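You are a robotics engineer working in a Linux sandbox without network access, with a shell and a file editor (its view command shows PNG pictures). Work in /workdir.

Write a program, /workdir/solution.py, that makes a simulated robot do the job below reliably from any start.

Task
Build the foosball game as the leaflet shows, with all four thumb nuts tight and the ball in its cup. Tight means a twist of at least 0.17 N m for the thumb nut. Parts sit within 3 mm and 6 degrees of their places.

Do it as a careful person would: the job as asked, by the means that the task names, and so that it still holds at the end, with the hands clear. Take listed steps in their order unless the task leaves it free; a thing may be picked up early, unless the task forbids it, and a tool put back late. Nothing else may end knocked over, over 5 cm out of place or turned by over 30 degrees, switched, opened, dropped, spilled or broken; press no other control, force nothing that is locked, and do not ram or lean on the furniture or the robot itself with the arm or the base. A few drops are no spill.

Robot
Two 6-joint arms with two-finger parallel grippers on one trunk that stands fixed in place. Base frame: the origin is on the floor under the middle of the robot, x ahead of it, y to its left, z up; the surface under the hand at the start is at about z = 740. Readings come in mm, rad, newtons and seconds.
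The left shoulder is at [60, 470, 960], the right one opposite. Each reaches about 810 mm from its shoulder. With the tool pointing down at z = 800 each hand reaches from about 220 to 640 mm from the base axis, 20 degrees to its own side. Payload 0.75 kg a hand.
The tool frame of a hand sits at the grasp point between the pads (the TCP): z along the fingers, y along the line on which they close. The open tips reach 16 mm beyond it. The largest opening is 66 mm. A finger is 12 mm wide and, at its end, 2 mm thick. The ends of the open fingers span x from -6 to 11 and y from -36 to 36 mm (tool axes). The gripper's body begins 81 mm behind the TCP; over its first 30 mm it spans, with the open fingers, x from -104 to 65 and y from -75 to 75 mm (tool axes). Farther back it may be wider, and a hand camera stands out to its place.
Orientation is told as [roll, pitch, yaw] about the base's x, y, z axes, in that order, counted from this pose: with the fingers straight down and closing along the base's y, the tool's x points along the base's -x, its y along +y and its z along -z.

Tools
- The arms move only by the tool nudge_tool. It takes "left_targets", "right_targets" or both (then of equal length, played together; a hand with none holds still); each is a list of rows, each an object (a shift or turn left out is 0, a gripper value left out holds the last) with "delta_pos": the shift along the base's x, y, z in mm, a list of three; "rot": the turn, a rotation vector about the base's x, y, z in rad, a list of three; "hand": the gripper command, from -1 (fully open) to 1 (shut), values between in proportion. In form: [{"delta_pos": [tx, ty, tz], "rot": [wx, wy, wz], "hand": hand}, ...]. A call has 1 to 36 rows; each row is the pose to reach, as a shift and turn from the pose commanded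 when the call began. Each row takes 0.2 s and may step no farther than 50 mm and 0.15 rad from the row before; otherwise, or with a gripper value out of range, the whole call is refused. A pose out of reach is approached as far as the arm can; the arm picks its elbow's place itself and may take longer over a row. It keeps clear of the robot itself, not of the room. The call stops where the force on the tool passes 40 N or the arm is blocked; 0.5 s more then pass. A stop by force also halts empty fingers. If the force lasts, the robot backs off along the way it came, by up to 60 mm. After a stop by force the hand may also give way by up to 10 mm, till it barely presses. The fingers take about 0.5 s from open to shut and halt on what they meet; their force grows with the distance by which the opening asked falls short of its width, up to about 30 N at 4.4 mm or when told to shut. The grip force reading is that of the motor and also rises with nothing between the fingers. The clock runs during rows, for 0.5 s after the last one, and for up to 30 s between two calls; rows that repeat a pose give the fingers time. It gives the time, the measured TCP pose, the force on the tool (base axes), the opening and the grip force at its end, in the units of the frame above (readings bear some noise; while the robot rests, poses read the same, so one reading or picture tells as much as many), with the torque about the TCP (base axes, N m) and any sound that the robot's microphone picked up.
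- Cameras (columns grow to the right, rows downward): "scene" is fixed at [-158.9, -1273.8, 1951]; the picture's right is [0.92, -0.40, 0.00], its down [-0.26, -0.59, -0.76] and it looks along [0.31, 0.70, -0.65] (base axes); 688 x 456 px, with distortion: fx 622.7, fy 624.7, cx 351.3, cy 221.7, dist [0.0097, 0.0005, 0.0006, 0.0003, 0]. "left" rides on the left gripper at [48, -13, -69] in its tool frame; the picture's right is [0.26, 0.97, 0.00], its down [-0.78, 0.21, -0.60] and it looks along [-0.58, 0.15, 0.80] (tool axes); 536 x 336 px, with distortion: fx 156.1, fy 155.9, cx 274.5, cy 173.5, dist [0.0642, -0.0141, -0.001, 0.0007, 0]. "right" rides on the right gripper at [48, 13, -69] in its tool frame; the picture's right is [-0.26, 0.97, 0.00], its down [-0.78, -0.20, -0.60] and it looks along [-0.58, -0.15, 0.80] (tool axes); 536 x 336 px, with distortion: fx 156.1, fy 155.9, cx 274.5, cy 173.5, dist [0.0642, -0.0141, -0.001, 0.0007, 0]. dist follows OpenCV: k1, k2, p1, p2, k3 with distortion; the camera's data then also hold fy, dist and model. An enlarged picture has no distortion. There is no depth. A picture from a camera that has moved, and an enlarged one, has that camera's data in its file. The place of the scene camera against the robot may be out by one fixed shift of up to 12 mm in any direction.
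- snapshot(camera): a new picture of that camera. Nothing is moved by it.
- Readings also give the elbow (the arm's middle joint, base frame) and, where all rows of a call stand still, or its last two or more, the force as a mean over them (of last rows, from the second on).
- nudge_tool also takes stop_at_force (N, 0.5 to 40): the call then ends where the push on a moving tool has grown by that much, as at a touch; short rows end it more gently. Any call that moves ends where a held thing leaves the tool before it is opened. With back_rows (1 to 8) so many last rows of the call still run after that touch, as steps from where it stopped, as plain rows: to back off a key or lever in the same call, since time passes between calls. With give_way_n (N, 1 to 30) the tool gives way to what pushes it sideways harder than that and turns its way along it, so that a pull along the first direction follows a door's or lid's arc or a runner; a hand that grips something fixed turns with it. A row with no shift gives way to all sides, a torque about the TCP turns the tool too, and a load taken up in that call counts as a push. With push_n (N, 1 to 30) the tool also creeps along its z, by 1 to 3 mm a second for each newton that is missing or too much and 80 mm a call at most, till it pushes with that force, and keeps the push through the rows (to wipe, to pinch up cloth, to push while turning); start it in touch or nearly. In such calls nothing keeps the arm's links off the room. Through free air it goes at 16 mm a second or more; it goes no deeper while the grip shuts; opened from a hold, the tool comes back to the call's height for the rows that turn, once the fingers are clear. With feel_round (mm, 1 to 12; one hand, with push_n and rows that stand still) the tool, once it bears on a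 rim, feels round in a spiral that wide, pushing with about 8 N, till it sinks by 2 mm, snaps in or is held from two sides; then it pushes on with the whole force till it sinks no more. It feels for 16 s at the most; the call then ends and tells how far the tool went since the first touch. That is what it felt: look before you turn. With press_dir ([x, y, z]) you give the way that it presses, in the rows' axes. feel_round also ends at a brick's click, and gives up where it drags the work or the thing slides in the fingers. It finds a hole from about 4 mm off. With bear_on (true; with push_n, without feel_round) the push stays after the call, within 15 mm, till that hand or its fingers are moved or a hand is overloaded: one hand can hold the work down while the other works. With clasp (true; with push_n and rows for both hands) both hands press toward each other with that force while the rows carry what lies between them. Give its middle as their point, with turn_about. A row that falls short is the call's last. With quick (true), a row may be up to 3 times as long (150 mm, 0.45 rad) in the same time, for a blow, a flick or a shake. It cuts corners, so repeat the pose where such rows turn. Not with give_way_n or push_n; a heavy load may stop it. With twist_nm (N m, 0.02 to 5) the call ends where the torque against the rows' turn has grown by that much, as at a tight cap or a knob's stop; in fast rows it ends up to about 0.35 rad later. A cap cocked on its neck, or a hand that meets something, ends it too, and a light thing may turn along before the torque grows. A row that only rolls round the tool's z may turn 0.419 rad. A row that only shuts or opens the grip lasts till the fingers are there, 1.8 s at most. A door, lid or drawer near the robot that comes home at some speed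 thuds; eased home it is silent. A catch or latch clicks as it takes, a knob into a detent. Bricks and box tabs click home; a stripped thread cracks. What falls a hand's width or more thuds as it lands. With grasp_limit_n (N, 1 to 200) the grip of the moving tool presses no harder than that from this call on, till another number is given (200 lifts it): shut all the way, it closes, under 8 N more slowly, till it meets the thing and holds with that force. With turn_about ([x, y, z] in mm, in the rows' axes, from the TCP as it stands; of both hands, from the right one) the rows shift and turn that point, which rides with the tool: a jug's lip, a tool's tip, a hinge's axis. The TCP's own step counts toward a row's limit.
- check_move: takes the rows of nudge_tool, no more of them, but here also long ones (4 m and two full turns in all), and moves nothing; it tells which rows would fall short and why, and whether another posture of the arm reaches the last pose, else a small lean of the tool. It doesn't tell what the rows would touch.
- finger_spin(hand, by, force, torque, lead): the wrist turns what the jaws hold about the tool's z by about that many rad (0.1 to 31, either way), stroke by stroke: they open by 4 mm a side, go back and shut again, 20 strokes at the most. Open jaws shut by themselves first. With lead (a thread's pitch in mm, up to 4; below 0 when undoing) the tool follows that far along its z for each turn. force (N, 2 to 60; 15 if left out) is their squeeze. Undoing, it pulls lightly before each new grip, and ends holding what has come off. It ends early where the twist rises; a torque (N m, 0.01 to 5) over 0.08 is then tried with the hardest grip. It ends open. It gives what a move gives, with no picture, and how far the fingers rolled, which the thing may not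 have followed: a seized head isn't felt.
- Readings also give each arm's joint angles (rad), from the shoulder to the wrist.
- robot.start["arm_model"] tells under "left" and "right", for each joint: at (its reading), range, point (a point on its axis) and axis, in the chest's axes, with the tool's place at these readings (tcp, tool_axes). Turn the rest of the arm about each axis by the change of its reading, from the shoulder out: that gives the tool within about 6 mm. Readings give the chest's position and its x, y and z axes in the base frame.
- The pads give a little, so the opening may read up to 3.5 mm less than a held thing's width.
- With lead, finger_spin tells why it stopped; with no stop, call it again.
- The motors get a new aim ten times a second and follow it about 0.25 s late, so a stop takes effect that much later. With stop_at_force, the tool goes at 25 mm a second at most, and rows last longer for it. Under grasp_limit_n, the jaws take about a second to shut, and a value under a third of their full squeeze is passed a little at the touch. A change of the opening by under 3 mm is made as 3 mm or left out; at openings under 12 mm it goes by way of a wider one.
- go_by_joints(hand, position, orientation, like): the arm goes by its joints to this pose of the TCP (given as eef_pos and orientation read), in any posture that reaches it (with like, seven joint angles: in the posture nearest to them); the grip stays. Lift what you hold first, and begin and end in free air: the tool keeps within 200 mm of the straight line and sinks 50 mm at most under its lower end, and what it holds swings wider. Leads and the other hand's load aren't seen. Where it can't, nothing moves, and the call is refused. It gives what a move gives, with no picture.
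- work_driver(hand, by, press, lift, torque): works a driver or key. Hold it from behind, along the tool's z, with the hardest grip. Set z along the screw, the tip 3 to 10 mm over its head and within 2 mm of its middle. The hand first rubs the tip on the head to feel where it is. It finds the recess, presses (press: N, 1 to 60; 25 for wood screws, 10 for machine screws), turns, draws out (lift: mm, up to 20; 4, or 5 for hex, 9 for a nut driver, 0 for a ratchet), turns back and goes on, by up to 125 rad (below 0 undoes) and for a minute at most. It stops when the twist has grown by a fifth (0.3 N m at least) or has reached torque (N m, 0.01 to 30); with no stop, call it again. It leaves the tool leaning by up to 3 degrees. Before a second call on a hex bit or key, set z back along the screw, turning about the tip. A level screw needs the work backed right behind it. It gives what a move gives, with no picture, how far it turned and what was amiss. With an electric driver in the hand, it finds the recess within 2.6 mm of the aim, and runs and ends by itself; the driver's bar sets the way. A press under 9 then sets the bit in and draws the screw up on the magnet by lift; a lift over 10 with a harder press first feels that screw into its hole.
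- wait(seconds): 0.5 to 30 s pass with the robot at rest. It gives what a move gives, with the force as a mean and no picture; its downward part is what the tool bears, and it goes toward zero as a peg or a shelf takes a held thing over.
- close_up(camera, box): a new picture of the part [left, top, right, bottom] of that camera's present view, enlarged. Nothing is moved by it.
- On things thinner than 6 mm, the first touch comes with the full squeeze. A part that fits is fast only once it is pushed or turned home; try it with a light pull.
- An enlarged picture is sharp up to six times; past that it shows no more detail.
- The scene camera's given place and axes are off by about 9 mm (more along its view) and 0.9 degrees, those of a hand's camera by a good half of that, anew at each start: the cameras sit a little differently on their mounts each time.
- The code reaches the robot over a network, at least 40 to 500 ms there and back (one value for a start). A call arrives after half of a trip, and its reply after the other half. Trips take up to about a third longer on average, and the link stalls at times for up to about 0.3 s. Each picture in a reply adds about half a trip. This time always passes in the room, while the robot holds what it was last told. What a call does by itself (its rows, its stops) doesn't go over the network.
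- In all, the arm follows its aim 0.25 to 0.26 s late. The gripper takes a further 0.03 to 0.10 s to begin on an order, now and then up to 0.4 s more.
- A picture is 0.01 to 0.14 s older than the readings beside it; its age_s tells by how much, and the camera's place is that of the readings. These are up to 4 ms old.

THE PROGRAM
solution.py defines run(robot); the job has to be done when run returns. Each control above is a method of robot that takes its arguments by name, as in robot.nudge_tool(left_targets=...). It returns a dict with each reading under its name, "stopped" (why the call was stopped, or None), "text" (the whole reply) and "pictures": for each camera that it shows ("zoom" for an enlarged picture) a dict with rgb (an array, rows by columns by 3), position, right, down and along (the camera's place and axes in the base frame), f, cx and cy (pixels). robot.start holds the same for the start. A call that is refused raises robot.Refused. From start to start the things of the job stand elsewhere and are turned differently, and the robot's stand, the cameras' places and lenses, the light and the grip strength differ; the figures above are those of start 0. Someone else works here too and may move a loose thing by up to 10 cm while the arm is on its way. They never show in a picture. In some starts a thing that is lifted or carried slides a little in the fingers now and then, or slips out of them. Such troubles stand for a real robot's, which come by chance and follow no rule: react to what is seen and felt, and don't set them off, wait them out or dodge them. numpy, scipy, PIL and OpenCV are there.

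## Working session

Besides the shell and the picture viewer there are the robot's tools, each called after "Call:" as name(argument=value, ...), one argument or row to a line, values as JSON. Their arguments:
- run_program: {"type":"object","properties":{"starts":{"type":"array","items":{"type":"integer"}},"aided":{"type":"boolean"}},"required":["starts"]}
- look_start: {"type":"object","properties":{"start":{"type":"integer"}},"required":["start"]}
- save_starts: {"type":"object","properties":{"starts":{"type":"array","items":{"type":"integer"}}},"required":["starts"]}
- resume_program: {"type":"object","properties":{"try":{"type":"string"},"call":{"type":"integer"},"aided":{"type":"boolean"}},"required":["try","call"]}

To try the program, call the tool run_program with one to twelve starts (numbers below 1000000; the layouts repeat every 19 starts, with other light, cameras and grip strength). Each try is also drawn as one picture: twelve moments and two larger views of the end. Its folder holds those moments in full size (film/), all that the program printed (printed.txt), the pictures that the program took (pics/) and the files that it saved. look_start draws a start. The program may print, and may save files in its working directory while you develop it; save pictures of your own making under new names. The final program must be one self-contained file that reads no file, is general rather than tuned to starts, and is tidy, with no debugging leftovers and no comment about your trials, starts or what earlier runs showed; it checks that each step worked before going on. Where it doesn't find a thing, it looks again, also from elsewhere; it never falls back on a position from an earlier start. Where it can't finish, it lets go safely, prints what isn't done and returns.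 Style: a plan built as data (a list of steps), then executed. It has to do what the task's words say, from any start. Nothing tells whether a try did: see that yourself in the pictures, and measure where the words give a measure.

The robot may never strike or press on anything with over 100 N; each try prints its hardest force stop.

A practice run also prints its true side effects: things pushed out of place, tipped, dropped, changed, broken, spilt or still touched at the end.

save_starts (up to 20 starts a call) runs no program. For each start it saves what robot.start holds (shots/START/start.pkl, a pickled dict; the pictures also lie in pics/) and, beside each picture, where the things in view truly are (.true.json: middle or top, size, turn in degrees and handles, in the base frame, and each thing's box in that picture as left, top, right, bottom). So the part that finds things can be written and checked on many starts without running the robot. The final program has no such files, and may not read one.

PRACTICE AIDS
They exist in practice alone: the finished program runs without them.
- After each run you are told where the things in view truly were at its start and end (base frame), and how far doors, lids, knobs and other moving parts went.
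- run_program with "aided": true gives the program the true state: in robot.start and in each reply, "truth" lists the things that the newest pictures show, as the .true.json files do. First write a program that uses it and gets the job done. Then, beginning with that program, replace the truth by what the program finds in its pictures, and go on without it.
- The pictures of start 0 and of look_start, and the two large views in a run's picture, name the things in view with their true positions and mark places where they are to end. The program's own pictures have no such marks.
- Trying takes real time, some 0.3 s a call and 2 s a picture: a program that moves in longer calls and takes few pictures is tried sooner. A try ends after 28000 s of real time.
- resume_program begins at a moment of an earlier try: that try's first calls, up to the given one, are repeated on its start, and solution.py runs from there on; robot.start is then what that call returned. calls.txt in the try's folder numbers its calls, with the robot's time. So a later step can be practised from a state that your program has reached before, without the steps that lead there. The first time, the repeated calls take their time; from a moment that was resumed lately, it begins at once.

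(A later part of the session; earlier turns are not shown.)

Call:
run_program(
  starts=[14,15,16,17,18,19,21,23,25,28],
)

```text
start 14: the program ran to its end; ended at 2021 s after 1505 calls; force stops 0; side effects: none; picture: runs/048_start14/film.png
truly, at the start (base frame, mm): foosball cabinet middle [507.0, -42.0, 791.0], turned 2.0 degrees; red keeper rod middle [467.0, 424.0, 787.0], turned -109.0 degrees; blue forward rod middle [493.0, 359.0, 787.0], turned 71.0 degrees; red forward rod middle [433.0, 325.0, 787.0], turned -109.0 degrees; blue keeper rod middle [459.0, 260.0, 787.0], turned 71.0 degrees; side rail middle [450.0, -193.0, 762.0], turned 0.0 degrees; goal middle [428.0, -290.0, 773.0], turned -90.0 degrees; red score bar middle [492.0, -323.0, 760.0], turned 0.0 degrees; side rail middle [450.0, -237.0, 762.0], turned 0.0 degrees; goal middle [428.0, -356.0, 773.0], turned -90.0 degrees; blue score bar middle [538.0, -323.0, 760.0], turned 0.0 degrees; yellow ball middle [569.0, -404.0, 749.0], turned 161.0 degrees; thumb nut middle [314.0, -310.0, 756.0], turned -152.0 degrees; thumb nut middle [314.0, -414.0, 751.0], turned -5.0 degrees; thumb nut middle [367.0, -292.0, 756.0], turned -90.0 degrees; thumb nut middle [367.0, -348.0, 756.0], turned -90.0 degrees
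truly, at the end (base frame, mm): foosball cabinet middle [353.0, -40.0, 791.0], turned -73.0 degrees; red keeper rod middle [312.0, 60.0, 803.0], turned -73.0 degrees; blue forward rod middle [380.0, 3.0, 803.0], turned 107.0 degrees; red forward rod middle [354.0, -74.0, 803.0], turned -73.0 degrees; blue keeper rod middle [421.0, -131.0, 803.0], turned 107.0 degrees; side rail middle [441.0, -12.0, 828.0], turned -73.0 degrees; goal middle [411.0, -181.0, 789.0], turned -73.0 degrees; red score bar middle [324.0, 99.0, 834.0], turned -73.0 degrees; side rail middle [291.0, -59.0, 828.0], turned 107.0 degrees; goal middle [321.0, 109.0, 789.0], turned 107.0 degrees; blue score bar middle [407.0, -171.0, 834.0], turned -73.0 degrees; yellow ball middle [273.0, -64.0, 807.0], turned -133.0 degrees; thumb nut middle [462.0, -79.0, 842.0], turned -16.0 degrees; thumb nut middle [421.0, 55.0, 842.0], turned -174.0 degrees; thumb nut middle [270.0, 8.0, 842.0], turned -59.0 degrees; thumb nut middle [311.0, -126.0, 842.0], turned 78.0 degrees
left: []
done 15
calls 1505 t 2020 cpu 420

start 15: the program ran to its end; ended at 2211 s after 1283 calls; force stops 0; side effects: none; picture: runs/048_start15/film.png
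truly, at the start (base frame, mm): foosball cabinet middle [480.0, 50.0, 791.0], turned 0.0 degrees; red keeper rod middle [450.0, 500.0, 787.0], turned -98.0 degrees; blue forward rod middle [488.0, 441.0, 787.0], turned 82.0 degrees; red forward rod middle [436.0, 396.0, 787.0], turned -98.0 degrees; blue keeper rod middle [474.0, 337.0, 787.0], turned 82.0 degrees; side rail middle [450.0, -143.0, 762.0], turned 0.0 degrees; goal middle [428.0, -240.0, 773.0], turned -90.0 degrees; red score bar middle [483.0, -336.0, 760.0], turned -177.0 degrees; side rail middle [450.0, -187.0, 762.0], turned 0.0 degrees; goal middle [428.0, -306.0, 773.0], turned -90.0 degrees; blue score bar middle [580.0, -367.0, 748.0], turned 87.0 degrees; yellow ball middle [585.0, -270.0, 758.0], turned -90.0 degrees; thumb nut middle [368.0, -352.0, 748.0], turned -158.0 degrees; thumb nut middle [548.0, -265.0, 756.0], turned 175.0 degrees; thumb nut middle [494.0, -250.0, 756.0], turned 101.0 degrees; thumb nut middle [309.0, -352.0, 748.0], turned 94.0 degrees
truly, at the end (base frame, mm): foosball cabinet middle [396.0, -4.0, 791.0], turned 0.0 degrees; red keeper rod middle [293.0, -13.0, 803.0], turned 0.0 degrees; blue forward rod middle [363.0, 30.0, 803.0], turned -180.0 degrees; red forward rod middle [429.0, -11.0, 803.0], turned 1.0 degrees; blue keeper rod middle [499.0, 27.0, 803.0], turned -180.0 degrees; side rail middle [397.0, -68.0, 828.0], turned 0.0 degrees; goal middle [245.0, 9.0, 789.0], turned -180.0 degrees; red score bar middle [483.0, -336.0, 760.0], turned -177.0 degrees; side rail middle [396.0, 88.0, 828.0], turned 0.0 degrees; goal middle [547.0, 10.0, 789.0], turned 0.0 degrees; blue score bar middle [580.0, -367.0, 748.0], turned 87.0 degrees; yellow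 ball middle [585.0, -271.0, 758.0], turned -90.0 degrees; thumb nut middle [466.0, -69.0, 842.0], turned -32.0 degrees; thumb nut middle [325.0, 89.0, 842.0], turned 67.0 degrees; thumb nut middle [326.0, -69.0, 842.0], turned 68.0 degrees; thumb nut middle [454.0, 66.0, 776.0], turned -126.0 degrees
rail on the cup's side: the rail can't be seated as it is held
nut at the blue end, plain side: the thumb nut would not go in
nut at the blue end, plain side: no hand can bring a thumb nut to its seat
nut at the blue end, plain side: no hand can bring a thumb nut to its seat
nut at the blue end, plain side: no hand can bring a thumb nut to its seat
nut at the blue end, plain side: no hand can bring a thumb nut to its seat
nut at the blue end, plain side: no hand can bring a thumb nut to its seat
nut at the blue end, plain side: no hand can bring a thumb nut to its seat
nut at the blue end, plain side: no hand can bring a thumb nut to its seat
nut at the blue end, plain side: no hand can bring a thumb nut to its seat
left: ['nut at the blue end, plain side', 'red score bar', 'blue score bar', 'ball in its cup']
done 11
calls 1283 t 2211 cpu 282

start 16: the program ran to its end; ended at 2166 s after 1363 calls; force stops 0; side effects: none; picture: runs/048_start16/film.png
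truly, at the start (base frame, mm): foosball cabinet middle [565.0, 140.0, 791.0], turned -90.0 degrees; red keeper rod middle [559.0, 558.0, 787.0], turned -96.0 degrees; blue forward rod middle [599.0, 500.0, 787.0], turned 84.0 degrees; red forward rod middle [547.0, 453.0, 787.0], turned -96.0 degrees; blue keeper rod middle [587.0, 395.0, 787.0], turned 84.0 degrees; side rail middle [577.0, -92.0, 762.0], turned -5.0 degrees; goal middle [546.0, -187.0, 773.0], turned -95.0 degrees; red score bar middle [607.0, -225.0, 760.0], turned -5.0 degrees; side rail middle [573.0, -136.0, 762.0], turned -5.0 degrees; goal middle [522.0, -296.0, 771.0], turned -176.0 degrees; blue score bar middle [686.0, -275.0, 760.0], turned -47.0 degrees; yellow ball middle [535.0, -226.0, 757.0], turned 95.0 degrees; thumb nut middle [466.0, -173.0, 756.0], turned -46.0 degrees; thumb nut middle [435.0, -235.0, 756.0], turned -95.0 degrees; thumb nut middle [408.0, -292.0, 748.0], turned 54.0 degrees; thumb nut middle [480.0, -239.0, 756.0], turned -95.0 degrees
truly, at the end (base frame, mm): foosball cabinet middle [421.0, 178.0, 791.0], turned -88.0 degrees; red keeper rod middle [413.0, 280.0, 803.0], turned -88.0 degrees; blue forward rod middle [458.0, 211.0, 803.0], turned 92.0 degrees; red forward rod middle [418.0, 140.0, 803.0], turned -88.0 degrees; blue keeper rod middle [459.0, 75.0, 803.0], turned 92.0 degrees; side rail middle [514.0, 180.0, 828.0], turned 92.0 degrees; goal middle [431.0, 329.0, 789.0], turned 92.0 degrees; red score bar middle [617.0, -249.0, 760.0], turned 0.0 degrees; side rail middle [357.0, 177.0, 828.0], turned 92.0 degrees; goal middle [440.0, 26.0, 789.0], turned -88.0 degrees; blue score bar middle [701.0, -291.0, 760.0], turned -42.0 degrees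; yellow ball middle [545.0, -254.0, 757.0], turned 97.0 degrees; thumb nut middle [358.0, 106.0, 842.0], turned 151.0 degrees; thumb nut middle [354.0, 246.0, 842.0], turned -15.0 degrees; thumb nut middle [408.0, -326.0, 748.0], turned 52.0 degrees; thumb nut middle [512.0, 250.0, 842.0], turned 49.0 degrees
nut at the blue end, plain side: no hand can bring a thumb nut to its seat
nut at the blue end, plain side: no hand can bring a thumb nut to its seat
nut at the blue end, plain side: no hand can bring a thumb nut to its seat
nut at the blue end, plain side: no hand can bring a thumb nut to its seat
nut at the blue end, plain side: no hand can bring a thumb nut to its seat
nut at the blue end, plain side: no hand can bring a thumb nut to its seat
nut at the blue end, plain side: no hand can bring a thumb nut to its seat
nut at the blue end, plain side: no hand can bring a thumb nut to its seat
nut at the blue end, plain side: no hand can bring a thumb nut to its seat
left: ['nut at the blue end, plain side', 'red score bar', 'blue score bar', 'ball in its cup']
done 11
calls 1363 t 2165 cpu 320

start 17: the program ran to its end; ended at 1379 s after 859 calls; force stops 0; side effects: none; picture: runs/048_start17/film.png
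truly, at the start (base frame, mm): foosball cabinet middle [530.0, 100.0, 791.0], turned 3.0 degrees; red keeper rod middle [512.0, 481.0, 787.0], turned -79.0 degrees; blue forward rod middle [568.0, 438.0, 787.0], turned 101.0 degrees; red forward rod middle [533.0, 378.0, 787.0], turned -79.0 degrees; blue keeper rod middle [588.0, 335.0, 787.0], turned 101.0 degrees; side rail middle [502.0, -135.0, 760.0], turned 4.0 degrees; goal middle [516.0, -240.0, 773.0], turned -93.0 degrees; red score bar middle [577.0, -277.0, 760.0], turned -3.0 degrees; side rail middle [541.0, -189.0, 762.0], turned -3.0 degrees; goal middle [511.0, -306.0, 773.0], turned -93.0 degrees; blue score bar middle [623.0, -280.0, 760.0], turned -3.0 degrees; yellow ball middle [670.0, -280.0, 758.0], turned -93.0 degrees; thumb nut middle [410.0, -236.0, 756.0], turned -93.0 degrees; thumb nut middle [406.0, -292.0, 756.0], turned -93.0 degrees; thumb nut middle [422.0, -344.0, 750.0], turned -105.0 degrees; thumb nut middle [451.0, -294.0, 756.0], turned -93.0 degrees
truly, at the end (base frame, mm): foosball cabinet middle [452.0, 66.0, 791.0], turned 92.0 degrees; red keeper rod middle [466.0, -40.0, 803.0], turned 92.0 degrees; blue forward rod middle [567.0, 439.0, 787.0], turned 101.0 degrees; red forward rod middle [461.0, 104.0, 803.0], turned 92.0 degrees; blue keeper rod middle [588.0, 335.0, 787.0], turned 101.0 degrees; side rail middle [502.0, -135.0, 760.0], turned 4.0 degrees; goal middle [434.0, 218.0, 789.0], turned 92.0 degrees; red score bar middle [577.0, -277.0, 760.0], turned -3.0 degrees; side rail middle [541.0, -189.0, 762.0], turned -3.0 degrees; goal middle [445.0, -89.0, 787.0], turned -88.0 degrees; blue score bar middle [623.0, -280.0, 760.0], turned -3.0 degrees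; yellow ball middle [670.0, -280.0, 758.0], turned -93.0 degrees; thumb nut middle [410.0, -236.0, 756.0], turned -93.0 degrees; thumb nut middle [406.0, -292.0, 756.0], turned -93.0 degrees; thumb nut middle [422.0, -344.0, 750.0], turned -105.0 degrees; thumb nut middle [451.0, -294.0, 756.0], turned -93.0 degrees
goal at the red end: the goal is not in its seat
blue keeper rod: the goal has left its seat
goal at the red end: the goal is not where it was
goal at the red end: the goal is not where it was
goal at the red end: the goal is not where it was
goal at the red end: no hand can bring a goal to its seat
goal at the red end: no hand can bring a goal to its seat
goal at the red end: no hand can bring a goal to its seat
goal at the red end: no hand can bring a goal to its seat
goal at the red end: no hand can bring a goal to its seat
goal at the red end: no hand can bring a goal to its seat
left: ['goal at the red end', 'blue keeper rod', 'blue forward rod', "rail on the cup's side", 'rail on the plain side', "nut at the red end, cup's side", "nut at the blue end, cup's side", 'nut at the red end, plain side', 'nut at the blue end, plain side', 'red score bar', 'blue score bar', 'ball in its cup']
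done 3
calls 859 t 1379 cpu 348

start 18: the program ran to its end; ended at 2250 s after 1216 calls; force stops 0; side effects: mg nut0 is still touched; picture: runs/048_start18/film.png
truly, at the start (base frame, mm): foosball cabinet middle [515.0, -34.0, 791.0], turned -21.0 degrees; red keeper rod middle [451.0, 368.0, 787.0], turned -78.0 degrees; blue forward rod middle [507.0, 326.0, 787.0], turned 102.0 degrees; red forward rod middle [473.0, 265.0, 787.0], turned -78.0 degrees; blue keeper rod middle [529.0, 223.0, 787.0], turned 102.0 degrees; side rail middle [494.0, -237.0, 762.0], turned 4.0 degrees; goal middle [478.0, -335.0, 773.0], turned -86.0 degrees; red score bar middle [544.0, -364.0, 760.0], turned 4.0 degrees; side rail middle [497.0, -281.0, 762.0], turned 4.0 degrees; goal middle [482.0, -401.0, 773.0], turned -86.0 degrees; blue score bar middle [590.0, -361.0, 760.0], turned 4.0 degrees; yellow ball middle [645.0, -386.0, 757.0], turned 160.0 degrees; thumb nut middle [370.0, -463.0, 751.0], turned 10.0 degrees; thumb nut middle [376.0, -400.0, 756.0], turned -86.0 degrees; thumb nut middle [360.0, -364.0, 756.0], turned 2.0 degrees; thumb nut middle [421.0, -397.0, 756.0], turned -86.0 degrees
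truly, at the end (base frame, mm): foosball cabinet middle [402.0, -31.0, 791.0], turned -72.0 degrees; red keeper rod middle [362.0, 65.0, 803.0], turned -72.0 degrees; blue forward rod middle [428.0, 12.0, 803.0], turned 108.0 degrees; red forward rod middle [405.0, -69.0, 803.0], turned -72.0 degrees; blue keeper rod middle [469.0, -121.0, 803.0], turned 108.0 degrees; side rail middle [490.0, -1.0, 828.0], turned -72.0 degrees; goal middle [462.0, -171.0, 789.0], turned -72.0 degrees; red score bar middle [542.0, -364.0, 760.0], turned 4.0 degrees; side rail middle [339.0, -51.0, 828.0], turned -72.0 degrees; goal middle [368.0, 118.0, 789.0], turned -72.0 degrees; blue score bar middle [588.0, -361.0, 760.0], turned 3.0 degrees; yellow ball middle [644.0, -387.0, 757.0], turned 158.0 degrees; thumb nut middle [375.0, -512.0, 775.0], turned 176.0 degrees; thumb nut middle [512.0, -68.0, 842.0], turned -44.0 degrees; thumb nut middle [362.0, -118.0, 842.0], turned -168.0 degrees; thumb nut middle [318.0, 15.0, 842.0], turned -74.0 degrees
blue keeper rod: the blue keeper rod would not go in
nut at the red end, plain side: the thumb nut does not sit in the fingers as it should
nut at the red end, plain side: the thumb nut does not sit in the fingers as it should
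nut at the red end, plain side: the thumb nut does not sit in the fingers as it should
nut at the red end, plain side: the thumb nut does not sit in the fingers as it should
nut at the red end, plain side: the thumb nut does not sit in the fingers as it should
nut at the red end, plain side: the thumb nut does not sit in the fingers as it should
nut at the red end, plain side: the thumb nut does not sit in the fingers as it should
nut at the red end, plain side: the thumb nut does not sit in the fingers as it should
nut at the red end, plain side: the thumb nut does not sit in the fingers as it should
clearing the hands: the thumb nut does not sit in the fingers as it should
clearing the hands: the thumb nut does not sit in the fingers as it should
stopped
done 11
calls 1216 t 2248 cpu 496

start 19: the program ran to its end; ended at 2191 s after 1518 calls; force stops 0; side effects: none; picture: runs/048_start19/film.png
truly, at the start (base frame, mm): foosball cabinet middle [446.0, -6.0, 791.0], turned -179.0 degrees; red keeper rod middle [369.0, 383.0, 787.0], turned -90.0 degrees; blue forward rod middle [403.0, 444.0, 771.0], turned -79.0 degrees; red forward rod middle [369.0, 278.0, 787.0], turned -90.0 degrees; blue keeper rod middle [415.0, 225.0, 787.0], turned 90.0 degrees; side rail middle [468.0, -196.0, 746.0], turned 1.0 degrees; goal middle [378.0, -340.0, 773.0], turned -90.0 degrees; red score bar middle [442.0, -373.0, 760.0], turned 0.0 degrees; side rail middle [400.0, -287.0, 762.0], turned 0.0 degrees; goal middle [378.0, -406.0, 773.0], turned -90.0 degrees; blue score bar middle [488.0, -373.0, 760.0], turned 0.0 degrees; yellow ball middle [535.0, -370.0, 758.0], turned -90.0 degrees; thumb nut middle [308.0, -450.0, 750.0], turned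 -9.0 degrees; thumb nut middle [272.0, -398.0, 756.0], turned -90.0 degrees; thumb nut middle [317.0, -342.0, 756.0], turned -90.0 degrees; thumb nut middle [543.0, -448.0, 751.0], turned 123.0 degrees
truly, at the end (base frame, mm): foosball cabinet middle [384.0, -108.0, 791.0], turned 179.0 degrees; red keeper rod middle [491.0, -99.0, 803.0], turned 179.0 degrees; blue forward rod middle [420.0, -145.0, 803.0], turned -1.0 degrees; red forward rod middle [351.0, -98.0, 803.0], turned 179.0 degrees; blue keeper rod middle [280.0, -143.0, 803.0], turned 0.0 degrees; side rail middle [385.0, -43.0, 828.0], turned -1.0 degrees; goal middle [233.0, -120.0, 789.0], turned 179.0 degrees; red score bar middle [526.0, -122.0, 834.0], turned 180.0 degrees; side rail middle [383.0, -200.0, 828.0], turned 180.0 degrees; goal middle [536.0, -123.0, 789.0], turned 0.0 degrees; blue score bar middle [243.0, -120.0, 834.0], turned 179.0 degrees; thumb nut middle [453.0, -201.0, 842.0], turned 55.0 degrees; thumb nut middle [315.0, -42.0, 842.0], turned 175.0 degrees; thumb nut middle [313.0, -200.0, 842.0], turned 4.0 degrees; thumb nut middle [455.0, -43.0, 842.0], turned -172.0 degrees; foosball parts board middle [397.0, -330.0, 748.0], turned -91.0 degrees
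goal at the blue end: the goal is not where it was
left: []
done 15
calls 1518 t 2191 cpu 313

start 21: the program ran to its end; ended at 2161 s after 1472 calls; force stops 1, the hardest at 52 N; side effects: none; picture: runs/048_start21/film.png
truly, at the start (base frame, mm): foosball cabinet middle [456.0, 30.0, 791.0], turned 175.0 degrees; red keeper rod middle [356.0, 433.0, 787.0], turned -79.0 degrees; blue forward rod middle [411.0, 390.0, 787.0], turned 101.0 degrees; red forward rod middle [376.0, 330.0, 787.0], turned -79.0 degrees; blue keeper rod middle [431.0, 287.0, 787.0], turned 101.0 degrees; side rail middle [408.0, -173.0, 762.0], turned -6.0 degrees; goal middle [376.0, -267.0, 773.0], turned -96.0 degrees; red score bar middle [436.0, -307.0, 760.0], turned -6.0 degrees; side rail middle [404.0, -217.0, 762.0], turned -6.0 degrees; goal middle [368.0, -333.0, 773.0], turned -96.0 degrees; blue score bar middle [481.0, -312.0, 760.0], turned -6.0 degrees; yellow ball middle [528.0, -315.0, 758.0], turned -97.0 degrees; thumb nut middle [270.0, -257.0, 756.0], turned -96.0 degrees; thumb nut middle [260.0, -327.0, 756.0], turned 5.0 degrees; thumb nut middle [277.0, -390.0, 748.0], turned 0.0 degrees; thumb nut middle [309.0, -318.0, 756.0], turned -96.0 degrees
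truly, at the end (base frame, mm): foosball cabinet middle [347.0, -114.0, 791.0], turned -89.0 degrees; red keeper rod middle [337.0, -11.0, 803.0], turned -89.0 degrees; blue forward rod middle [382.0, -77.0, 803.0], turned 91.0 degrees; red forward rod middle [341.0, -147.0, 803.0], turned -89.0 degrees; blue keeper rod middle [388.0, -217.0, 803.0], turned 91.0 degrees; side rail middle [281.0, -115.0, 828.0], turned 91.0 degrees; goal middle [363.0, -266.0, 789.0], turned -89.0 degrees; red score bar middle [440.0, -410.0, 760.0], turned 6.0 degrees; side rail middle [439.0, -113.0, 828.0], turned -89.0 degrees; goal middle [357.0, 37.0, 789.0], turned 91.0 degrees; blue score bar middle [486.0, -408.0, 760.0], turned 4.0 degrees; yellow ball middle [531.0, -407.0, 758.0], turned -127.0 degrees; thumb nut middle [280.0, -45.0, 842.0], turned 14.0 degrees; thumb nut middle [719.0, -431.0, 751.0], turned 11.0 degrees; thumb nut middle [438.0, -43.0, 842.0], turned -40.0 degrees; thumb nut middle [282.0, -185.0, 842.0], turned 100.0 degrees
rail on the cup's side: the right arm was stopped: row 5 (right hand): the held thing left the tool
nut at the red end, plain side: the thumb nut is not where it was
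nut at the red end, plain side: the right arm was stopped: row 4 (right hand): the force on the tool passed it
nut at the blue end, plain side: the thumb nut is not in its seat
nut at the blue end, plain side: the thumb nut is not where it was
nut at the blue end, plain side: no hand can bring a thumb nut to its seat
nut at the blue end, plain side: no hand can bring a thumb nut to its seat
nut at the blue end, plain side: no hand can bring a thumb nut to its seat
nut at the blue end, plain side: no hand can bring a thumb nut to its seat
nut at the blue end, plain side: no hand can bring a thumb nut to its seat
nut at the blue end, plain side: no hand can bring a thumb nut to its seat
nut at the blue end, plain side: no hand can bring a thumb nut to its seat
stopped
done 11
calls 1472 t 2160 cpu 331

start 23: the program ran to its end; ended at 2387 s after 1677 calls; force stops 0; side effects: none; picture: runs/048_start23/film.png
truly, at the start (base frame, mm): foosball cabinet middle [482.0, -52.0, 791.0], turned 170.0 degrees; red keeper rod middle [418.0, 365.0, 787.0], turned -89.0 degrees; blue forward rod middle [396.0, 434.0, 771.0], turned -94.0 degrees; red forward rod middle [419.0, 260.0, 787.0], turned -89.0 degrees; blue keeper rod middle [466.0, 207.0, 787.0], turned 91.0 degrees; side rail middle [450.0, -243.0, 762.0], turned 0.0 degrees; goal middle [428.0, -340.0, 773.0], turned -90.0 degrees; red score bar middle [570.0, -452.0, 759.0], turned 1.0 degrees; side rail middle [450.0, -287.0, 762.0], turned 0.0 degrees; goal middle [428.0, -406.0, 773.0], turned -90.0 degrees; blue score bar middle [538.0, -373.0, 760.0], turned 0.0 degrees; yellow ball middle [495.0, -363.0, 757.0], turned -124.0 degrees; thumb nut middle [322.0, -342.0, 756.0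], turned -90.0 degrees; thumb nut middle [322.0, -398.0, 756.0], turned -90.0 degrees; thumb nut middle [367.0, -342.0, 756.0], turned -90.0 degrees; thumb nut middle [307.0, -453.0, 748.0], turned -44.0 degrees
truly, at the end (base frame, mm): foosball cabinet middle [422.0, -46.0, 791.0], turned 50.0 degrees; red keeper rod middle [362.0, -131.0, 803.0], turned 50.0 degrees; blue forward rod middle [373.0, -50.0, 803.0], turned -130.0 degrees; red forward rod middle [452.0, -23.0, 803.0], turned 50.0 degrees; blue keeper rod middle [460.0, 57.0, 803.0], turned -130.0 degrees; side rail middle [351.0, 13.0, 828.0], turned -130.0 degrees; goal middle [315.0, -154.0, 789.0], turned -130.0 degrees; red score bar middle [322.0, -147.0, 834.0], turned -130.0 degrees; side rail middle [473.0, -87.0, 828.0], turned -130.0 degrees; goal middle [509.0, 79.0, 789.0], turned 50.0 degrees; blue score bar middle [502.0, 71.0, 834.0], turned 50.0 degrees; yellow ball middle [487.0, -102.0, 807.0], turned 13.0 degrees; thumb nut middle [306.0, -41.0, 842.0], turned -17.0 degrees; thumb nut middle [428.0, -142.0, 842.0], turned 123.0 degrees; thumb nut middle [396.0, 67.0, 842.0], turned 22.0 degrees; thumb nut middle [517.0, -34.0, 842.0], turned 94.0 degrees
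red keeper rod: the red keeper rod can't be seated as it is held
left: []
done 15
calls 1677 t 2387 cpu 309

start 25: the program ran to its end; ended at 2100 s after 1533 calls; force stops 0; side effects: none; picture: runs/048_start25/film.png
truly, at the start (base frame, mm): foosball cabinet middle [439.0, 52.0, 791.0], turned 8.0 degrees; red keeper rod middle [366.0, 433.0, 787.0], turned -96.0 degrees; blue forward rod middle [407.0, 375.0, 787.0], turned 84.0 degrees; red forward rod middle [356.0, 328.0, 787.0], turned -96.0 degrees; blue keeper rod middle [397.0, 271.0, 787.0], turned 84.0 degrees; side rail middle [424.0, -192.0, 762.0], turned 179.0 degrees; goal middle [378.0, -290.0, 773.0], turned -90.0 degrees; red score bar middle [442.0, -323.0, 760.0], turned 0.0 degrees; side rail middle [400.0, -237.0, 762.0], turned 0.0 degrees; goal middle [391.0, -410.0, 770.0], turned 165.0 degrees; blue score bar middle [526.0, -351.0, 760.0], turned 78.0 degrees; yellow ball middle [531.0, -404.0, 749.0], turned -42.0 degrees; thumb nut middle [296.0, -284.0, 756.0], turned 31.0 degrees; thumb nut middle [272.0, -348.0, 756.0], turned -90.0 degrees; thumb nut middle [360.0, -336.0, 756.0], turned -50.0 degrees; thumb nut middle [331.0, -388.0, 756.0], turned 48.0 degrees
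truly, at the end (base frame, mm): foosball cabinet middle [391.0, -78.0, 791.0], turned -5.0 degrees; red keeper rod middle [287.0, -77.0, 803.0], turned -5.0 degrees; blue forward rod middle [361.0, -39.0, 803.0], turned 175.0 degrees; red forward rod middle [423.0, -90.0, 803.0], turned -5.0 degrees; blue keeper rod middle [500.0, -52.0, 803.0], turned 175.0 degrees; side rail middle [398.0, 14.0, 828.0], turned 175.0 degrees; goal middle [241.0, -50.0, 789.0], turned 175.0 degrees; red score bar middle [252.0, -52.0, 834.0], turned -5.0 degrees; side rail middle [385.0, -142.0, 828.0], turned 175.0 degrees; goal middle [543.0, -77.0, 789.0], turned -5.0 degrees; blue score bar middle [533.0, -76.0, 834.0], turned 175.0 degrees; yellow ball middle [384.0, -162.0, 807.0], turned -55.0 degrees; thumb nut middle [315.0, -136.0, 842.0], turned 34.0 degrees; thumb nut middle [329.0, 21.0, 842.0], turned 87.0 degrees; thumb nut middle [469.0, 8.0, 842.0], turned -20.0 degrees; thumb nut middle [454.0, -149.0, 842.0], turned -12.0 degrees
rail on the plain side: the cabinet is not where it was
left: []
done 15
calls 1533 t 2099 cpu 258

start 28: the program ran to its end; ended at 3205 s after 2068 calls; force stops 0; side effects: none; picture: runs/048_start28/film.png
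truly, at the start (base frame, mm): foosball cabinet middle [601.0, -65.0, 791.0], turned 174.0 degrees; red keeper rod middle [532.0, 398.0, 787.0], turned -87.0 degrees; blue forward rod middle [581.0, 347.0, 787.0], turned 93.0 degrees; red forward rod middle [537.0, 293.0, 787.0], turned -87.0 degrees; blue keeper rod middle [586.0, 242.0, 787.0], turned 93.0 degrees; side rail middle [490.0, -242.0, 761.0], turned -4.0 degrees; goal middle [528.0, -340.0, 773.0], turned -90.0 degrees; red score bar middle [592.0, -373.0, 760.0], turned 0.0 degrees; side rail middle [550.0, -287.0, 762.0], turned 0.0 degrees; goal middle [525.0, -396.0, 773.0], turned -176.0 degrees; blue score bar middle [667.0, -390.0, 760.0], turned -89.0 degrees; yellow ball middle [687.0, -451.0, 749.0], turned 151.0 degrees; thumb nut middle [425.0, -367.0, 756.0], turned -168.0 degrees; thumb nut middle [453.0, -458.0, 751.0], turned -175.0 degrees; thumb nut middle [504.0, -454.0, 748.0], turned -113.0 degrees; thumb nut middle [467.0, -398.0, 756.0], turned -90.0 degrees
truly, at the end (base frame, mm): foosball cabinet middle [506.0, -1.0, 791.0], turned -35.0 degrees; red keeper rod middle [413.0, 53.0, 803.0], turned -35.0 degrees; blue forward rod middle [500.0, 48.0, 803.0], turned 145.0 degrees; red forward rod middle [527.0, -27.0, 803.0], turned -36.0 degrees; blue keeper rod middle [614.0, -32.0, 803.0], turned 144.0 degrees; side rail middle [559.0, 75.0, 828.0], turned -36.0 degrees; goal middle [389.0, 98.0, 789.0], turned -36.0 degrees; red score bar middle [399.0, 92.0, 834.0], turned 144.0 degrees; side rail middle [468.0, -54.0, 828.0], turned 145.0 degrees; goal middle [637.0, -78.0, 789.0], turned -35.0 degrees; blue score bar middle [628.0, -71.0, 834.0], turned -36.0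 degrees; yellow ball middle [456.0, -72.0, 807.0], turned 151.0 degrees; thumb nut middle [411.0, -14.0, 842.0], turned -161.0 degrees; thumb nut middle [502.0, 115.0, 842.0], turned -159.0 degrees; thumb nut middle [616.0, 34.0, 842.0], turned -127.0 degrees; thumb nut middle [525.0, -95.0, 842.0], turned 115.0 degrees
rail on the plain side: the right arm was stopped: row 9 (right hand): the held thing left the tool
rail on the plain side: the right arm was stopped: row 5 (right hand): the held thing left the tool
rail on the plain side: the rail is not as it was
rail on the plain side: the rail is not as it was
rail on the plain side: the rail is not as it was
rail on the plain side: the rail is not as it was
rail on the plain side: the rail is not as it was
rail on the plain side: the rail is not as it was
nut at the red end, plain side: the thumb nut would not go in
left: []
done 15
calls 2068 t 3204 cpu 774
```

```bash
cd /workdir; cat dev/tr.sh dev/lg.sh; SKIP='dipped|hauled|reviewed|stroke|wring|nut height' dev/tr.sh 048_start15 14 2 3
```

```text
#!/bin/bash
# tr.sh RUN [lines before] [first] [last]: the lines before each trouble
d=/workdir/runs/$1
grep -v "${SKIP:-dipped\|hauled\|kept\|CHECKP}" $d/log.txt | sed 's/at=//; s/count=[0-9.]* //; s/stopped in row.*grew.*/TWIST/; s/quality=/q=/; s/share=/s=/; s/kind=//; s/  */ /g; s/-0\. /0 /g; s/ t[0-9]* / /; s/text=//' | cut -c1-${W:-140} | awk -v B=${2:-5} -v F=${3:-1} -v L=${4:-99} '{buf[NR]=$0} / trouble /{n++; if(n>=F&&n<=L){for(i=(NR-B>last?NR-B:last+1);i<=NR;i++)print buf[i]; print "--"}; last=NR}'
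#!/bin/bash
# lg.sh RUN [from] [to] : compact log
d=/workdir/runs/$1
awk -v a=${2:-0} -v b=${3:-99999} '{c=substr($1,2)+0; if(c>=a&&c<=b)print}' $d/log.txt | grep -v ' cabinet share=0.[789]' | grep -v "${SKIP:-dipped}" | sed 's/at=//; s/count=[0-9.]* //; s/stopped in row.*grew.*one/TWIST/; s/quality=/q=/; s/share=/s=/; s/kind=//; s/  */ /g; s/-0\. /0 /g' | cut -c1-${W:-170}
c1158 dipped miss=[ 0.07 0.14 -0.03 0.66 1.41 1.59] joints=[0 0.31 -0.91 0.08 0.63 0.09] side=[1, 1, 1, 1, -1, -1] bias=[ 0.03 -0.57 0.58 0.
c1158 dip aim=[-0.28 2.06 0.01] tried=[-1.84 1.9 0.01] height=4.09
c1159 dipped miss=[ 0.13 0 0.06 0.39 0.31 0.48] joints=[-0.05 0.03 -0.11 0.2 -0.01 -0.2 ] side=[1, 1, 1, 1, -1, -1] bias=[ 0.03 -0.72 1.04 0
c1159 dip aim=[-0.28 2.06 0.01] tried=[-0.78 2.22 0.01] height=2.99
c1160 peck height=-0.20 offset=[-1.83 2.63 0.01]
c1162 #333 thumb nut s=0.77 weakest=0.73 (452.7,82.1,843.8|-118 t1)
c1162 #334 cabinet s=0.78 (383.6,3.8,740.1|1 t0)
c1162 seen height=-0.30 offset=[-1.79 2.79 0. ]
c1163 dipped miss=[ 0.06 -0.04 0.15 -1.1 2.23 0.7 ] joints=[ 0.2 0.22 -0.52 -0.07 0.23 0.11] side=[1, 1, 1, 1, -1, -1] bias=[ 0.05 -0.73 1.0
c1163 dip aim=[ 1.51 -0.1 -0.01] tried=[ 0.05 -2.14 0 ] height=3.20
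c1164 peck height=-0.17 offset=[-0.76 -2.56 0 ]
c1166 #335 thumb nut s=0.75 weakest=0.71 (447.8,83.8,843.8|-119 t1)
c1166 #336 cabinet s=0.78 (383.9,4.1,739.6|1 t0)
c1166 seen height=-0.21 offset=[-0.97 -2.58 0 ]
c1166 trouble the thumb nut would not go in
--
c1179 #340 thumb nut s=0.17 weakest=0.16 (449.3,80.3,839.0|-119 t3)
c1179 seated miss=[[0.0, 0.0, 0.0], [0.0, 0.0, 0.0]]
c1179 series total=13.88 series=[]
c1181 #341 cabinet s=0.92 (382.2,3.6,739.3|1 t0)
c1181 reviewed goal s=0.94 shows=True
c1181 reviewed goal s=0.87 shows=True
c1181 reviewed red keeper rod s=0.78 shows=True
c1181 reviewed red forward rod s=0.81 shows=True
c1181 reviewed blue forward rod s=0.72 shows=True
c1181 reviewed blue keeper rod s=0.80 shows=True
c1181 reviewed rail s=0.94 shows=True
c1181 reviewed rail s=0.91 shows=True
c1185 #342 kept thumb nut q=0.13 (444.7,78.7,824.0|-119 t1)
c1185 #343 refound thumb nut q=0.86 (440.5,60.9,767.3|13 t1)
c1185 trouble no hand can bring a thumb nut to its seat
--
```

```bash
cd /workdir; SKIP='dipped|hauled|reviewed|cabinet|peck' W=110 dev/lg.sh 048_start15 1085 1178 | grep -v "cabinet\|peck\|dipped" | awk '!/thumb nut s=/ || NR<14' | head -75; for r in 048_start*; do :; done; for r in runs/048_start*; do echo -n "$r: "; awk '/leg arm/{n=0} / seen /{n++} / seated /{if(k=="nut")printf "%d ",n} /#[0-9]+ thumb nut/{k="nut"} /#[0-9]+ (rail|goal|.* rod|.* bar|ball) /{k=""}' $r/log.txt; echo; done
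```

```text
c1085 t1858 #299 thumb nut s=0.75 weakest=0.69 (449.2,85.0,844.0|-118 t1)
c1085 t1858 seen height=-0.32 offset=[-1.02 -0.79 0. ]
c1086 t1861 dip aim=[-0.05 0.27 0. ] tried=[0.19 0.9 0. ] height=1.52
c1089 t1863 #301 thumb nut s=0.76 weakest=0.73 (450.2,84.2,843.6|-118 t1)
c1089 t1863 seen height=-0.36 offset=[-0.62 0.59 0. ]
c1090 t1867 dip aim=[-0.09 -0.13 0 ] tried=[ 0.79 -0.39 0 ] height=-0.044
c1093 t1868 #303 thumb nut s=0.75 weakest=0.70 (449.0,84.2,843.7|-118 t0)
c1093 t1868 seen height=-0.41 offset=[ 0.2 -0.26 0 ]
c1094 t1872 dip aim=[-0.34 0.08 0.01] tried=[-2.25 0.92 0.01] height=5.16
c1095 t1874 dip aim=[-0.34 0.08 0.01] tried=[0.14 0.58 0. ] height=4.13
c1098 t1876 #305 thumb nut s=0.75 weakest=0.69 (449.4,86.1,843.7|-118 t1)
c1098 t1876 seen height=-0.49 offset=[-2.02 -0.93 0. ]
c1099 t1880 dip aim=[-0.33 -0.31 0. ] tried=[-0.83 -2.41 0. ] height=3.39
c1100 t1882 dip aim=[-0.33 -0.31 0. ] tried=[ 0.16 0.76 -0.01] height=3.10
c1101 t1884 dip aim=[-0.33 -0.31 0. ] tried=[-1.48 0.14 0. ] height=3.83
c1104 t1886 seen height=-0.86 offset=[-1.75 0.28 0. ]
c1105 t1890 dip aim=[-0.15 -0.62 0 ] tried=[-0.01 -1.49 0. ] height=1.88
c1108 t1892 seen height=-0.24 offset=[-1.09 -1.01 0 ]
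c1109 t1896 dip aim=[-0.27 -0.14 0 ] tried=[-1.04 0.51 -0.01] height=2.40
c1112 t1897 seen height=-3.37 offset=[-2.64 0.44 0 ]
c1113 t1901 dip aim=[-0.05 -0.46 0. ] tried=[-0.3 -0.64 0. ] height=1.81
c1116 t1903 seen height=-0.061 offset=[-3.77 -2.16 0.01]
c1117 t1906 dip aim=[ 1.38 0.11 -0.01] tried=[ 2.33 0.68 -0.01] height=2.21
c1120 t1908 seen height=-0.42 offset=[ 1.56 -0.77 0. ]
c1121 t1912 dip aim=[-0.11 1.35 0.02] tried=[0.51 1.01 0.02] height=2.36
c1124 t1914 seen height=-0.84 offset=[-1.44 0.78 0.02]
c1125 t1918 dip aim=[ 0.92 -0.47 0 ] tried=[-0.82 0.74 0. ] height=2.85
c1128 t1919 seen height=-0.97 offset=[-1.73 0.6 0 ]
c1129 t1923 dip aim=[ 0.92 -0.47 0 ] tried=[ 2.1 -1.28 0 ] height=0.79
c1130 t1926 dip aim=[ 0.92 -0.47 0 ] tried=[ 0.52 -1. 0. ] height=4.11
c1133 t1928 seen height=-0.20 offset=[-2.06 -1.03 0. ]
c1134 t1931 dip aim=[ 1.51 -0.1 -0.01] tried=[ 2.05 0.62 -0.01] height=2.55
c1137 t1933 seen height=-0.40 offset=[ 0.39 0.04 -0.01]
c1138 t1937 dip aim=[ 0.11 1.64 -0.01] tried=[-0.62 0.51 -0.01] height=1.38
c1141 t1938 seen height=-0.68 offset=[-1. 0.68 -0.01]
c1142 t1942 dip aim=[-0.28 2.06 0.01] tried=[-0.13 1.17 0.01] height=-0.059
c1145 t1944 seen height=-0.52 offset=[-1.12 1.53 0.01]
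c1146 t1947 dip aim=[ 1.48 -0.32 0 ] tried=[ 1.52 1.29 -0.01] height=4.05
c1147 t1950 dip aim=[ 1.48 -0.32 0 ] tried=[ 2.7 1.02 0 ] height=4.75
c1148 t1952 dip aim=[ 1.48 -0.32 0 ] tried=[ 2.67 -1.21 0 ] height=0.15
c1149 t1954 dip aim=[ 1.48 -0.32 0 ] tried=[ 0.11 -0.01 0 ] height=3.26
c1152 t1956 seen height=-0.34 offset=[-0.46 -1.33 0. ]
c1153 t1960 dip aim=[ 1.48 -0.32 0 ] tried=[ 1.25 -1.37 0 ] height=3.30
c1156 t1962 seen height=-0.31 offset=[-0.16 -1.23 0 ]
c1157 t1966 dip aim=[-0.28 2.06 0.01] tried=[-0.27 0.65 0.01] height=2.42
c1158 t1968 dip aim=[-0.28 2.06 0.01] tried=[-1.84 1.9 0.01] height=4.09
c1159 t1970 dip aim=[-0.28 2.06 0.01] tried=[-0.78 2.22 0.01] height=2.99
c1162 t1972 seen height=-0.30 offset=[-1.79 2.79 0. ]
c1163 t1976 dip aim=[ 1.51 -0.1 -0.01] tried=[ 0.05 -2.14 0 ] height=3.20
c1166 t1978 seen height=-0.21 offset=[-0.97 -2.58 0 ]
c1166 t1978 trouble text=the thumb nut would not go in
runs/048_start14: 1 1 2 3 
runs/048_start15: 3 1 3 20 
runs/048_start16: 1 1 1 
runs/048_start17: 
runs/048_start18: 1 1 1 
runs/048_start19: 1 1 1 3 
runs/048_start21: 1 1 1 1 1 
runs/048_start23: 1 1 1 1 
runs/048_start25: 1 1 9 1 
runs/048_start28: 1 1 5 20 1 
```

```bash
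cd /workdir; SKIP='dipped|hauled|reviewed' W=130 dev/lg.sh 048_start15 1062 1085 | grep -v "dipped"; grep -n "c1112" runs/048_start15/log.txt | cut -c1-140; echo; for r in runs/048_start* runs/042_start*; do grep -h "sounded" $r/log.txt | sed 's/.*height=//' | tr '\n' ' '; echo -n "| "; done; echo; SKIP='dipped' W=130 dev/lg.sh 048_start28 1500 2068 | grep "seen\|sounded\|trouble\|leg arm" | sed 's/ t[0-9]* / /' | head -60
```

```text
c1065 t1824 #292 thumb nut s=0.61 weakest=0.57 (421.7,85.5,835.6|-119 t1)
c1065 t1824 #293 thumb nut s=0.63 weakest=0.59 (421.0,84.8,835.8|-119 t1)
c1065 t1824 #294 cabinet s=0.69 (384.4,6.4,740.3|2 t0)
c1065 t1824 sounded height=1.04
c1069 t1828 #295 thumb nut s=0.73 weakest=0.66 (451.4,84.2,853.7|-118 t0)
c1070 t1832 dip aim=[0. 0. 0.] tried=[1.58 0.27 0. ] height=-0.22
c1071 t1834 dip aim=[0. 0. 0.] tried=[-0.74 0.63 0 ] height=4.79
c1072 t1836 dip aim=[0. 0. 0.] tried=[ 0.95 -0.19 0. ] height=-0.20
c1073 t1839 dip aim=[0. 0. 0.] tried=[-0.97 -0.24 0 ] height=3.87
c1074 t1841 dip aim=[0. 0. 0.] tried=[-0.86 -0.44 0. ] height=3.01
c1075 t1843 peck height=-1.90 offset=[-1.79 0.51 0 ]
c1077 t1843 #297 thumb nut s=0.74 weakest=0.68 (450.5,86.0,841.4|-118 t0)
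c1077 t1843 seen height=-3.35 offset=[-2.39 0.44 0. ]
c1078 t1847 dip aim=[0.11 0.11 0. ] tried=[-1.18 0.64 0 ] height=2.56
c1079 t1849 dip aim=[0.11 0.11 0. ] tried=[0.41 1.06 0.01] height=0.79
c1080 t1851 dip aim=[0.11 0.11 0. ] tried=[ 0.45 -1.24 0 ] height=2.18
c1081 t1854 dip aim=[0.11 0.11 0. ] tried=[ 1.1 -0.27 0. ] height=2.51
c1082 t1856 dip aim=[0.11 0.11 0. ] tried=[ 0.71 -0.06 0. ] height=1.28
c1083 t1858 peck height=-1.30 offset=[-0.43 -0.41 0. ]
c1085 t1858 #299 thumb nut s=0.75 weakest=0.69 (449.2,85.0,844.0|-118 t1)
c1085 t1858 seen height=-0.32 offset=[-1.02 -0.79 0. ]
926:c1112 t1897 #311 thumb nut share=0.78 count=82.30 weakest=0.75 at=(450.9,85.8,841.0|-118 t0)
927:c1112 t1897 #312 cabinet share=0.81 count=195.42 at=(384.0,5.7,739.8|2 t0)
928:c1112 t1897 seen height=-3.37 offset=[-2.64  0.44 -0.  ]

1.08 0.16 1.02 -0.17 | -0.34 1.03 0.75 1.04 | 0.51 1.61 0.15 | | 0.27 0.10 0.11 | -0.40 0.036 0.48 1.74 | 0.70 0.70 0.17 0.15 | -0.31 0.004 0.078 0.17 | -0.047 0.47 1.19 1.05 | -0.063 0.34 0.19 0.90 0.90 | 0.22 0.85 0.35 1.13 | 0.078 0.41 -0.17 1.36 | 0.23 0.43 1.02 0.86 | 0.81 0.88 0.50 0.72 | 0.35 0.28 0.53 0.025 | 0.37 0.98 0.96 0.95 | 0.75 0.65 0.88 0.45 | 0.15 -0.29 0.65 1.00 | 
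c1583 leg arm=right cost=6.80 last=True start=(449.7,-471.9,758.8|94 t44) end=(501.7,108.5,860.4|-127 t45)
c1606 sounded height=0.90
c1614 seen height=-0.48 offset=[ 0.07 -1.11 0. ]
c1618 seen height=-0.93 offset=[ 0.81 1.16 0 ]
c1622 seen height=-0.81 offset=[ 0.61 0.46 0 ]
c1626 seen height=-1.27 offset=[ 1.16 -0.79 0 ]
c1631 seen height=-0.73 offset=[ 1.16 0.43 -0.01]
c1635 seen height=-1.40 offset=[ 2.04 -0.73 0.01]
c1640 seen height=-0.83 offset=[-0.08 0.39 0. ]
c1644 seen height=-1.63 offset=[ 2.32 0.08 -0.01]
c1649 seen height=-0.42 offset=[-0.49 -1.06 0 ]
c1653 seen height=-0.98 offset=[ 2.91 2.79 -0.01]
c1658 seen height=-0.42 offset=[-1.05 0.16 0 ]
c1662 seen height=-3.60 offset=[ 2.54 -0.56 -0.01]
c1666 seen height=0.23 offset=[ 3.64 -1.09 -0.01]
c1670 seen height=-0.73 offset=[ 0.42 -1.17 0.01]
c1674 seen height=-0.69 offset=[ 1.66 1.62 -0.01]
c1678 seen height=-0.80 offset=[ 0.99 -0.07 -0.01]
c1684 seen height=-0.89 offset=[ 1.8 -1.75 0.01]
c1688 seen height=-1.06 offset=[ 1.37 0.44 0 ]
c1692 seen height=-1.30 offset=[ 3.44 1.21 -0.01]
c1696 seen height=-0.51 offset=[0.67 2.34 0.01]
c1696 trouble text=the thumb nut would not go in
c1719 leg arm=left cost=0.47 last=True start=(582.8,200.4,763.2|112 t4) end=(503.0,112.3,862.2|114 t9)
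c1742 sounded height=0.90
c1750 seen height=-4.28 offset=[-0.29 -0.37 0 ]
c1871 leg arm=right cost=1.79 last=True start=(593.3,-349.0,767.4|89 t18) end=(384.5,70.9,840.8|-126 t18)
c1896 seen height=0.66 offset=[1.22 0.62 0. ]
c1900 seen height=-0.24 offset=[ 0.99 -0.59 0 ]
c1904 seen height=0.73 offset=[1.77 0.09 0. ]
c1908 seen height=0.82 offset=[1.47 0.57 0. ]
c1912 seen height=0.57 offset=[ 0.76 0.95 0 ]
c1916 seen height=-3.88 offset=[-0.16 -0.82 0 ]
c1934 leg arm=right cost=3.57 last=True start=(639.8,-392.0,767.0|180 t27) end=(611.2,-95.9,840.5|-126 t27)
c1958 seen height=-4.52 offset=[-0.88 0.81 0.01]
c1976 leg arm=right cost=5.85 last=True start=(680.7,-455.0,763.2|-127 t18) end=(454.6,-71.9,828.1|-126 t18)
```

```bash
cd /workdir; SKIP='dipped|hauled|reviewed' W=150 dev/lg.sh 048_start15 1166 1180 | grep -v reviewed; SKIP='dipped' W=130 dev/lg.sh 042_start13 1100 1195 | grep "seen\|sounded\|trouble\|leg arm\|seated" | tail -8; cat runs/04[128]_start*/log.txt | awk '/#[0-9]+ thumb nut/{k="nut"} /#[0-9]+ (rail|goal|.* rod|.* bar|ball) /{k=""} / seen /{if(k=="nut"){sub(/.*height=/,""); gsub(/offset=\[|\]/,""); printf "%.1f/%.1f\n",$1,sqrt($2*$2+$3*$3)}}' | sort -t/ -k1,1n | awk -F/ '$1<-1.2 && ($1>-3.3 || $2>1.3)' | tr '\n' ' '
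```

```text
c1166 t1978 #335 thumb nut s=0.75 weakest=0.71 (447.8,83.8,843.8|-119 t1)
c1166 t1978 seen height=-0.21 offset=[-0.97 -2.58 0 ]
c1166 t1978 trouble text=the thumb nut would not go in
c1175 t1995 #338 cabinet s=0.66 (381.8,4.3,738.8|1 t0)
c1179 t2004 #340 thumb nut s=0.17 weakest=0.16 (449.3,80.3,839.0|-119 t3)
c1179 t2004 seated miss=[[0.0, 0.0, 0.0], [0.0, 0.0, 0.0]]
c1179 t2004 series total=13.88 series=[]
c1109 t1902 seated miss=[[0.0, -0.1, 0.0], [0.0, -0.1, 0.0]]
-4.2/1.7 -4.1/2.0 -3.8/2.5 -3.6/1.5 -3.6/2.6 -3.4/2.4 -3.4/2.7 -3.2/0.1 -3.2/0.1 -3.2/0.4 -3.2/0.4 -3.2/0.6 -3.2/0.7 -3.2/0.7 -3.2/0.8 -3.1/0.2 -3.1/0.2 -3.1/0.3 -3.1/0.4 -3.1/0.4 -3.1/1.2 -3.0/0.1 -3.0/0.3 -3.0/0.6 -3.0/0.7 -3.0/0.7 -3.0/0.9 -2.9/0.3 -2.9/0.3 -2.9/0.4 -2.9/0.5 -2.8/0.5 -2.8/0.5 -2.8/0.6 -2.8/0.8 -2.8/0.9 -2.8/2.5 -2.7/0.1 -2.7/0.3 -2.7/0.8 -2.7/0.9 -2.6/0.6 -2.6/1.2 -2.5/0.2 -2.5/0.6 -2.5/0.9 -2.4/0.4 -2.4/0.4 -2.4/0.6 -2.2/0.1 -2.2/0.5 -2.2/1.3 -2.1/0.3 -2.1/0.6 -2.0/0.4 -2.0/0.4 -2.0/1.4 -1.8/0.7 -1.8/1.4 -1.6/0.4 -1.6/2.3 -1.5/0.9 -1.5/1.5 -1.4/1.2 -1.4/1.5 -1.4/2.2 -1.3/1.4 -1.3/3.6 
```

```bash
cd /workdir; SKIP='dipped|hauled|reviewed' W=150 dev/lg.sh 048_start15 1186 1283 | grep -v "reviewed\|kept" | head -24; ls runs/048_start15/ck* | tail -3; python3 dev/show.py 048_start15 343 1.0
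```

```text
c1190 t2030 series total=234.12 series=[[4, 30, 1]]
c1196 t2042 dipped miss=[ 0.2 -0.02 -0.02 -0.6 0.56 -1. ] joints=[-0.07 0.04 0.12 0.09 0.02 -0.07] side=[1, 1, 1, 1, -1, 1] bias=[-0.08 0.12 -0.71 -0.
c1196 t2042 close in miss=[-0.58 -0.63 1. ]
c1198 t2045 pin opening=4.80
c1199 t2047 hauled miss=[-0.22 0.33 -0.52 -6.39 -3.6 0.06] strain=[1.45 0. 0. 0. 0. 0. ] opening=4.80
c1200 t2048 hauled miss=[ -0.34 0.6 -1.31 -12.69 -4.51 -0.01] strain=[ 1.73 -0.09 0.18 0.18 -0.04 -0.01] opening=4.80
c1201 t2049 hauled miss=[ 0.08 0.33 0.03 -0.38 1.33 -0.02] strain=[ 2.26 -0.04 0.08 0.5 0.05 -0.17] opening=5.00
c1201 t2049 pull pin=4 shift=[12.99 7.5 0. ] gone=[12.61 8.83 -0.02] opening=5.00 to=(396.0,10.7,740.0|1 t0)
c1202 t2049 series total=229.77 series=[]
c1211 t2066 trouble text=no hand can bring a thumb nut to its seat
c1216 t2075 series total=239.85 series=[]
c1222 t2084 #352 refound thumb nut q=0.53 (451.3,56.8,774.4|-110 t64)
c1222 t2084 trouble text=no hand can bring a thumb nut to its seat
c1227 t2095 series total=249.84 series=[]
c1233 t2104 #356 refound thumb nut q=0.74 (456.4,56.5,774.8|-92 t66)
c1233 t2104 trouble text=no hand can bring a thumb nut to its seat
c1238 t2114 series total=259.83 series=[]
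c1244 t2124 #360 refound thumb nut q=0.88 (453.1,67.1,769.4|161 t3)
c1244 t2124 trouble text=no hand can bring a thumb nut to its seat
c1249 t2135 series total=269.82 series=[]
c1255 t2144 #364 refound thumb nut q=0.61 (460.5,58.3,775.5|-59 t71)
c1255 t2144 trouble text=no hand can bring a thumb nut to its seat
c1260 t2153 series total=279.84 series=[]
c1267 t2172 #368 refound thumb nut q=0.83 (453.1,66.5,768.0|-7 t0)
runs/048_start15/ck61.pkl
runs/048_start15/ck712.pkl
runs/048_start15/ck866.pkl
```

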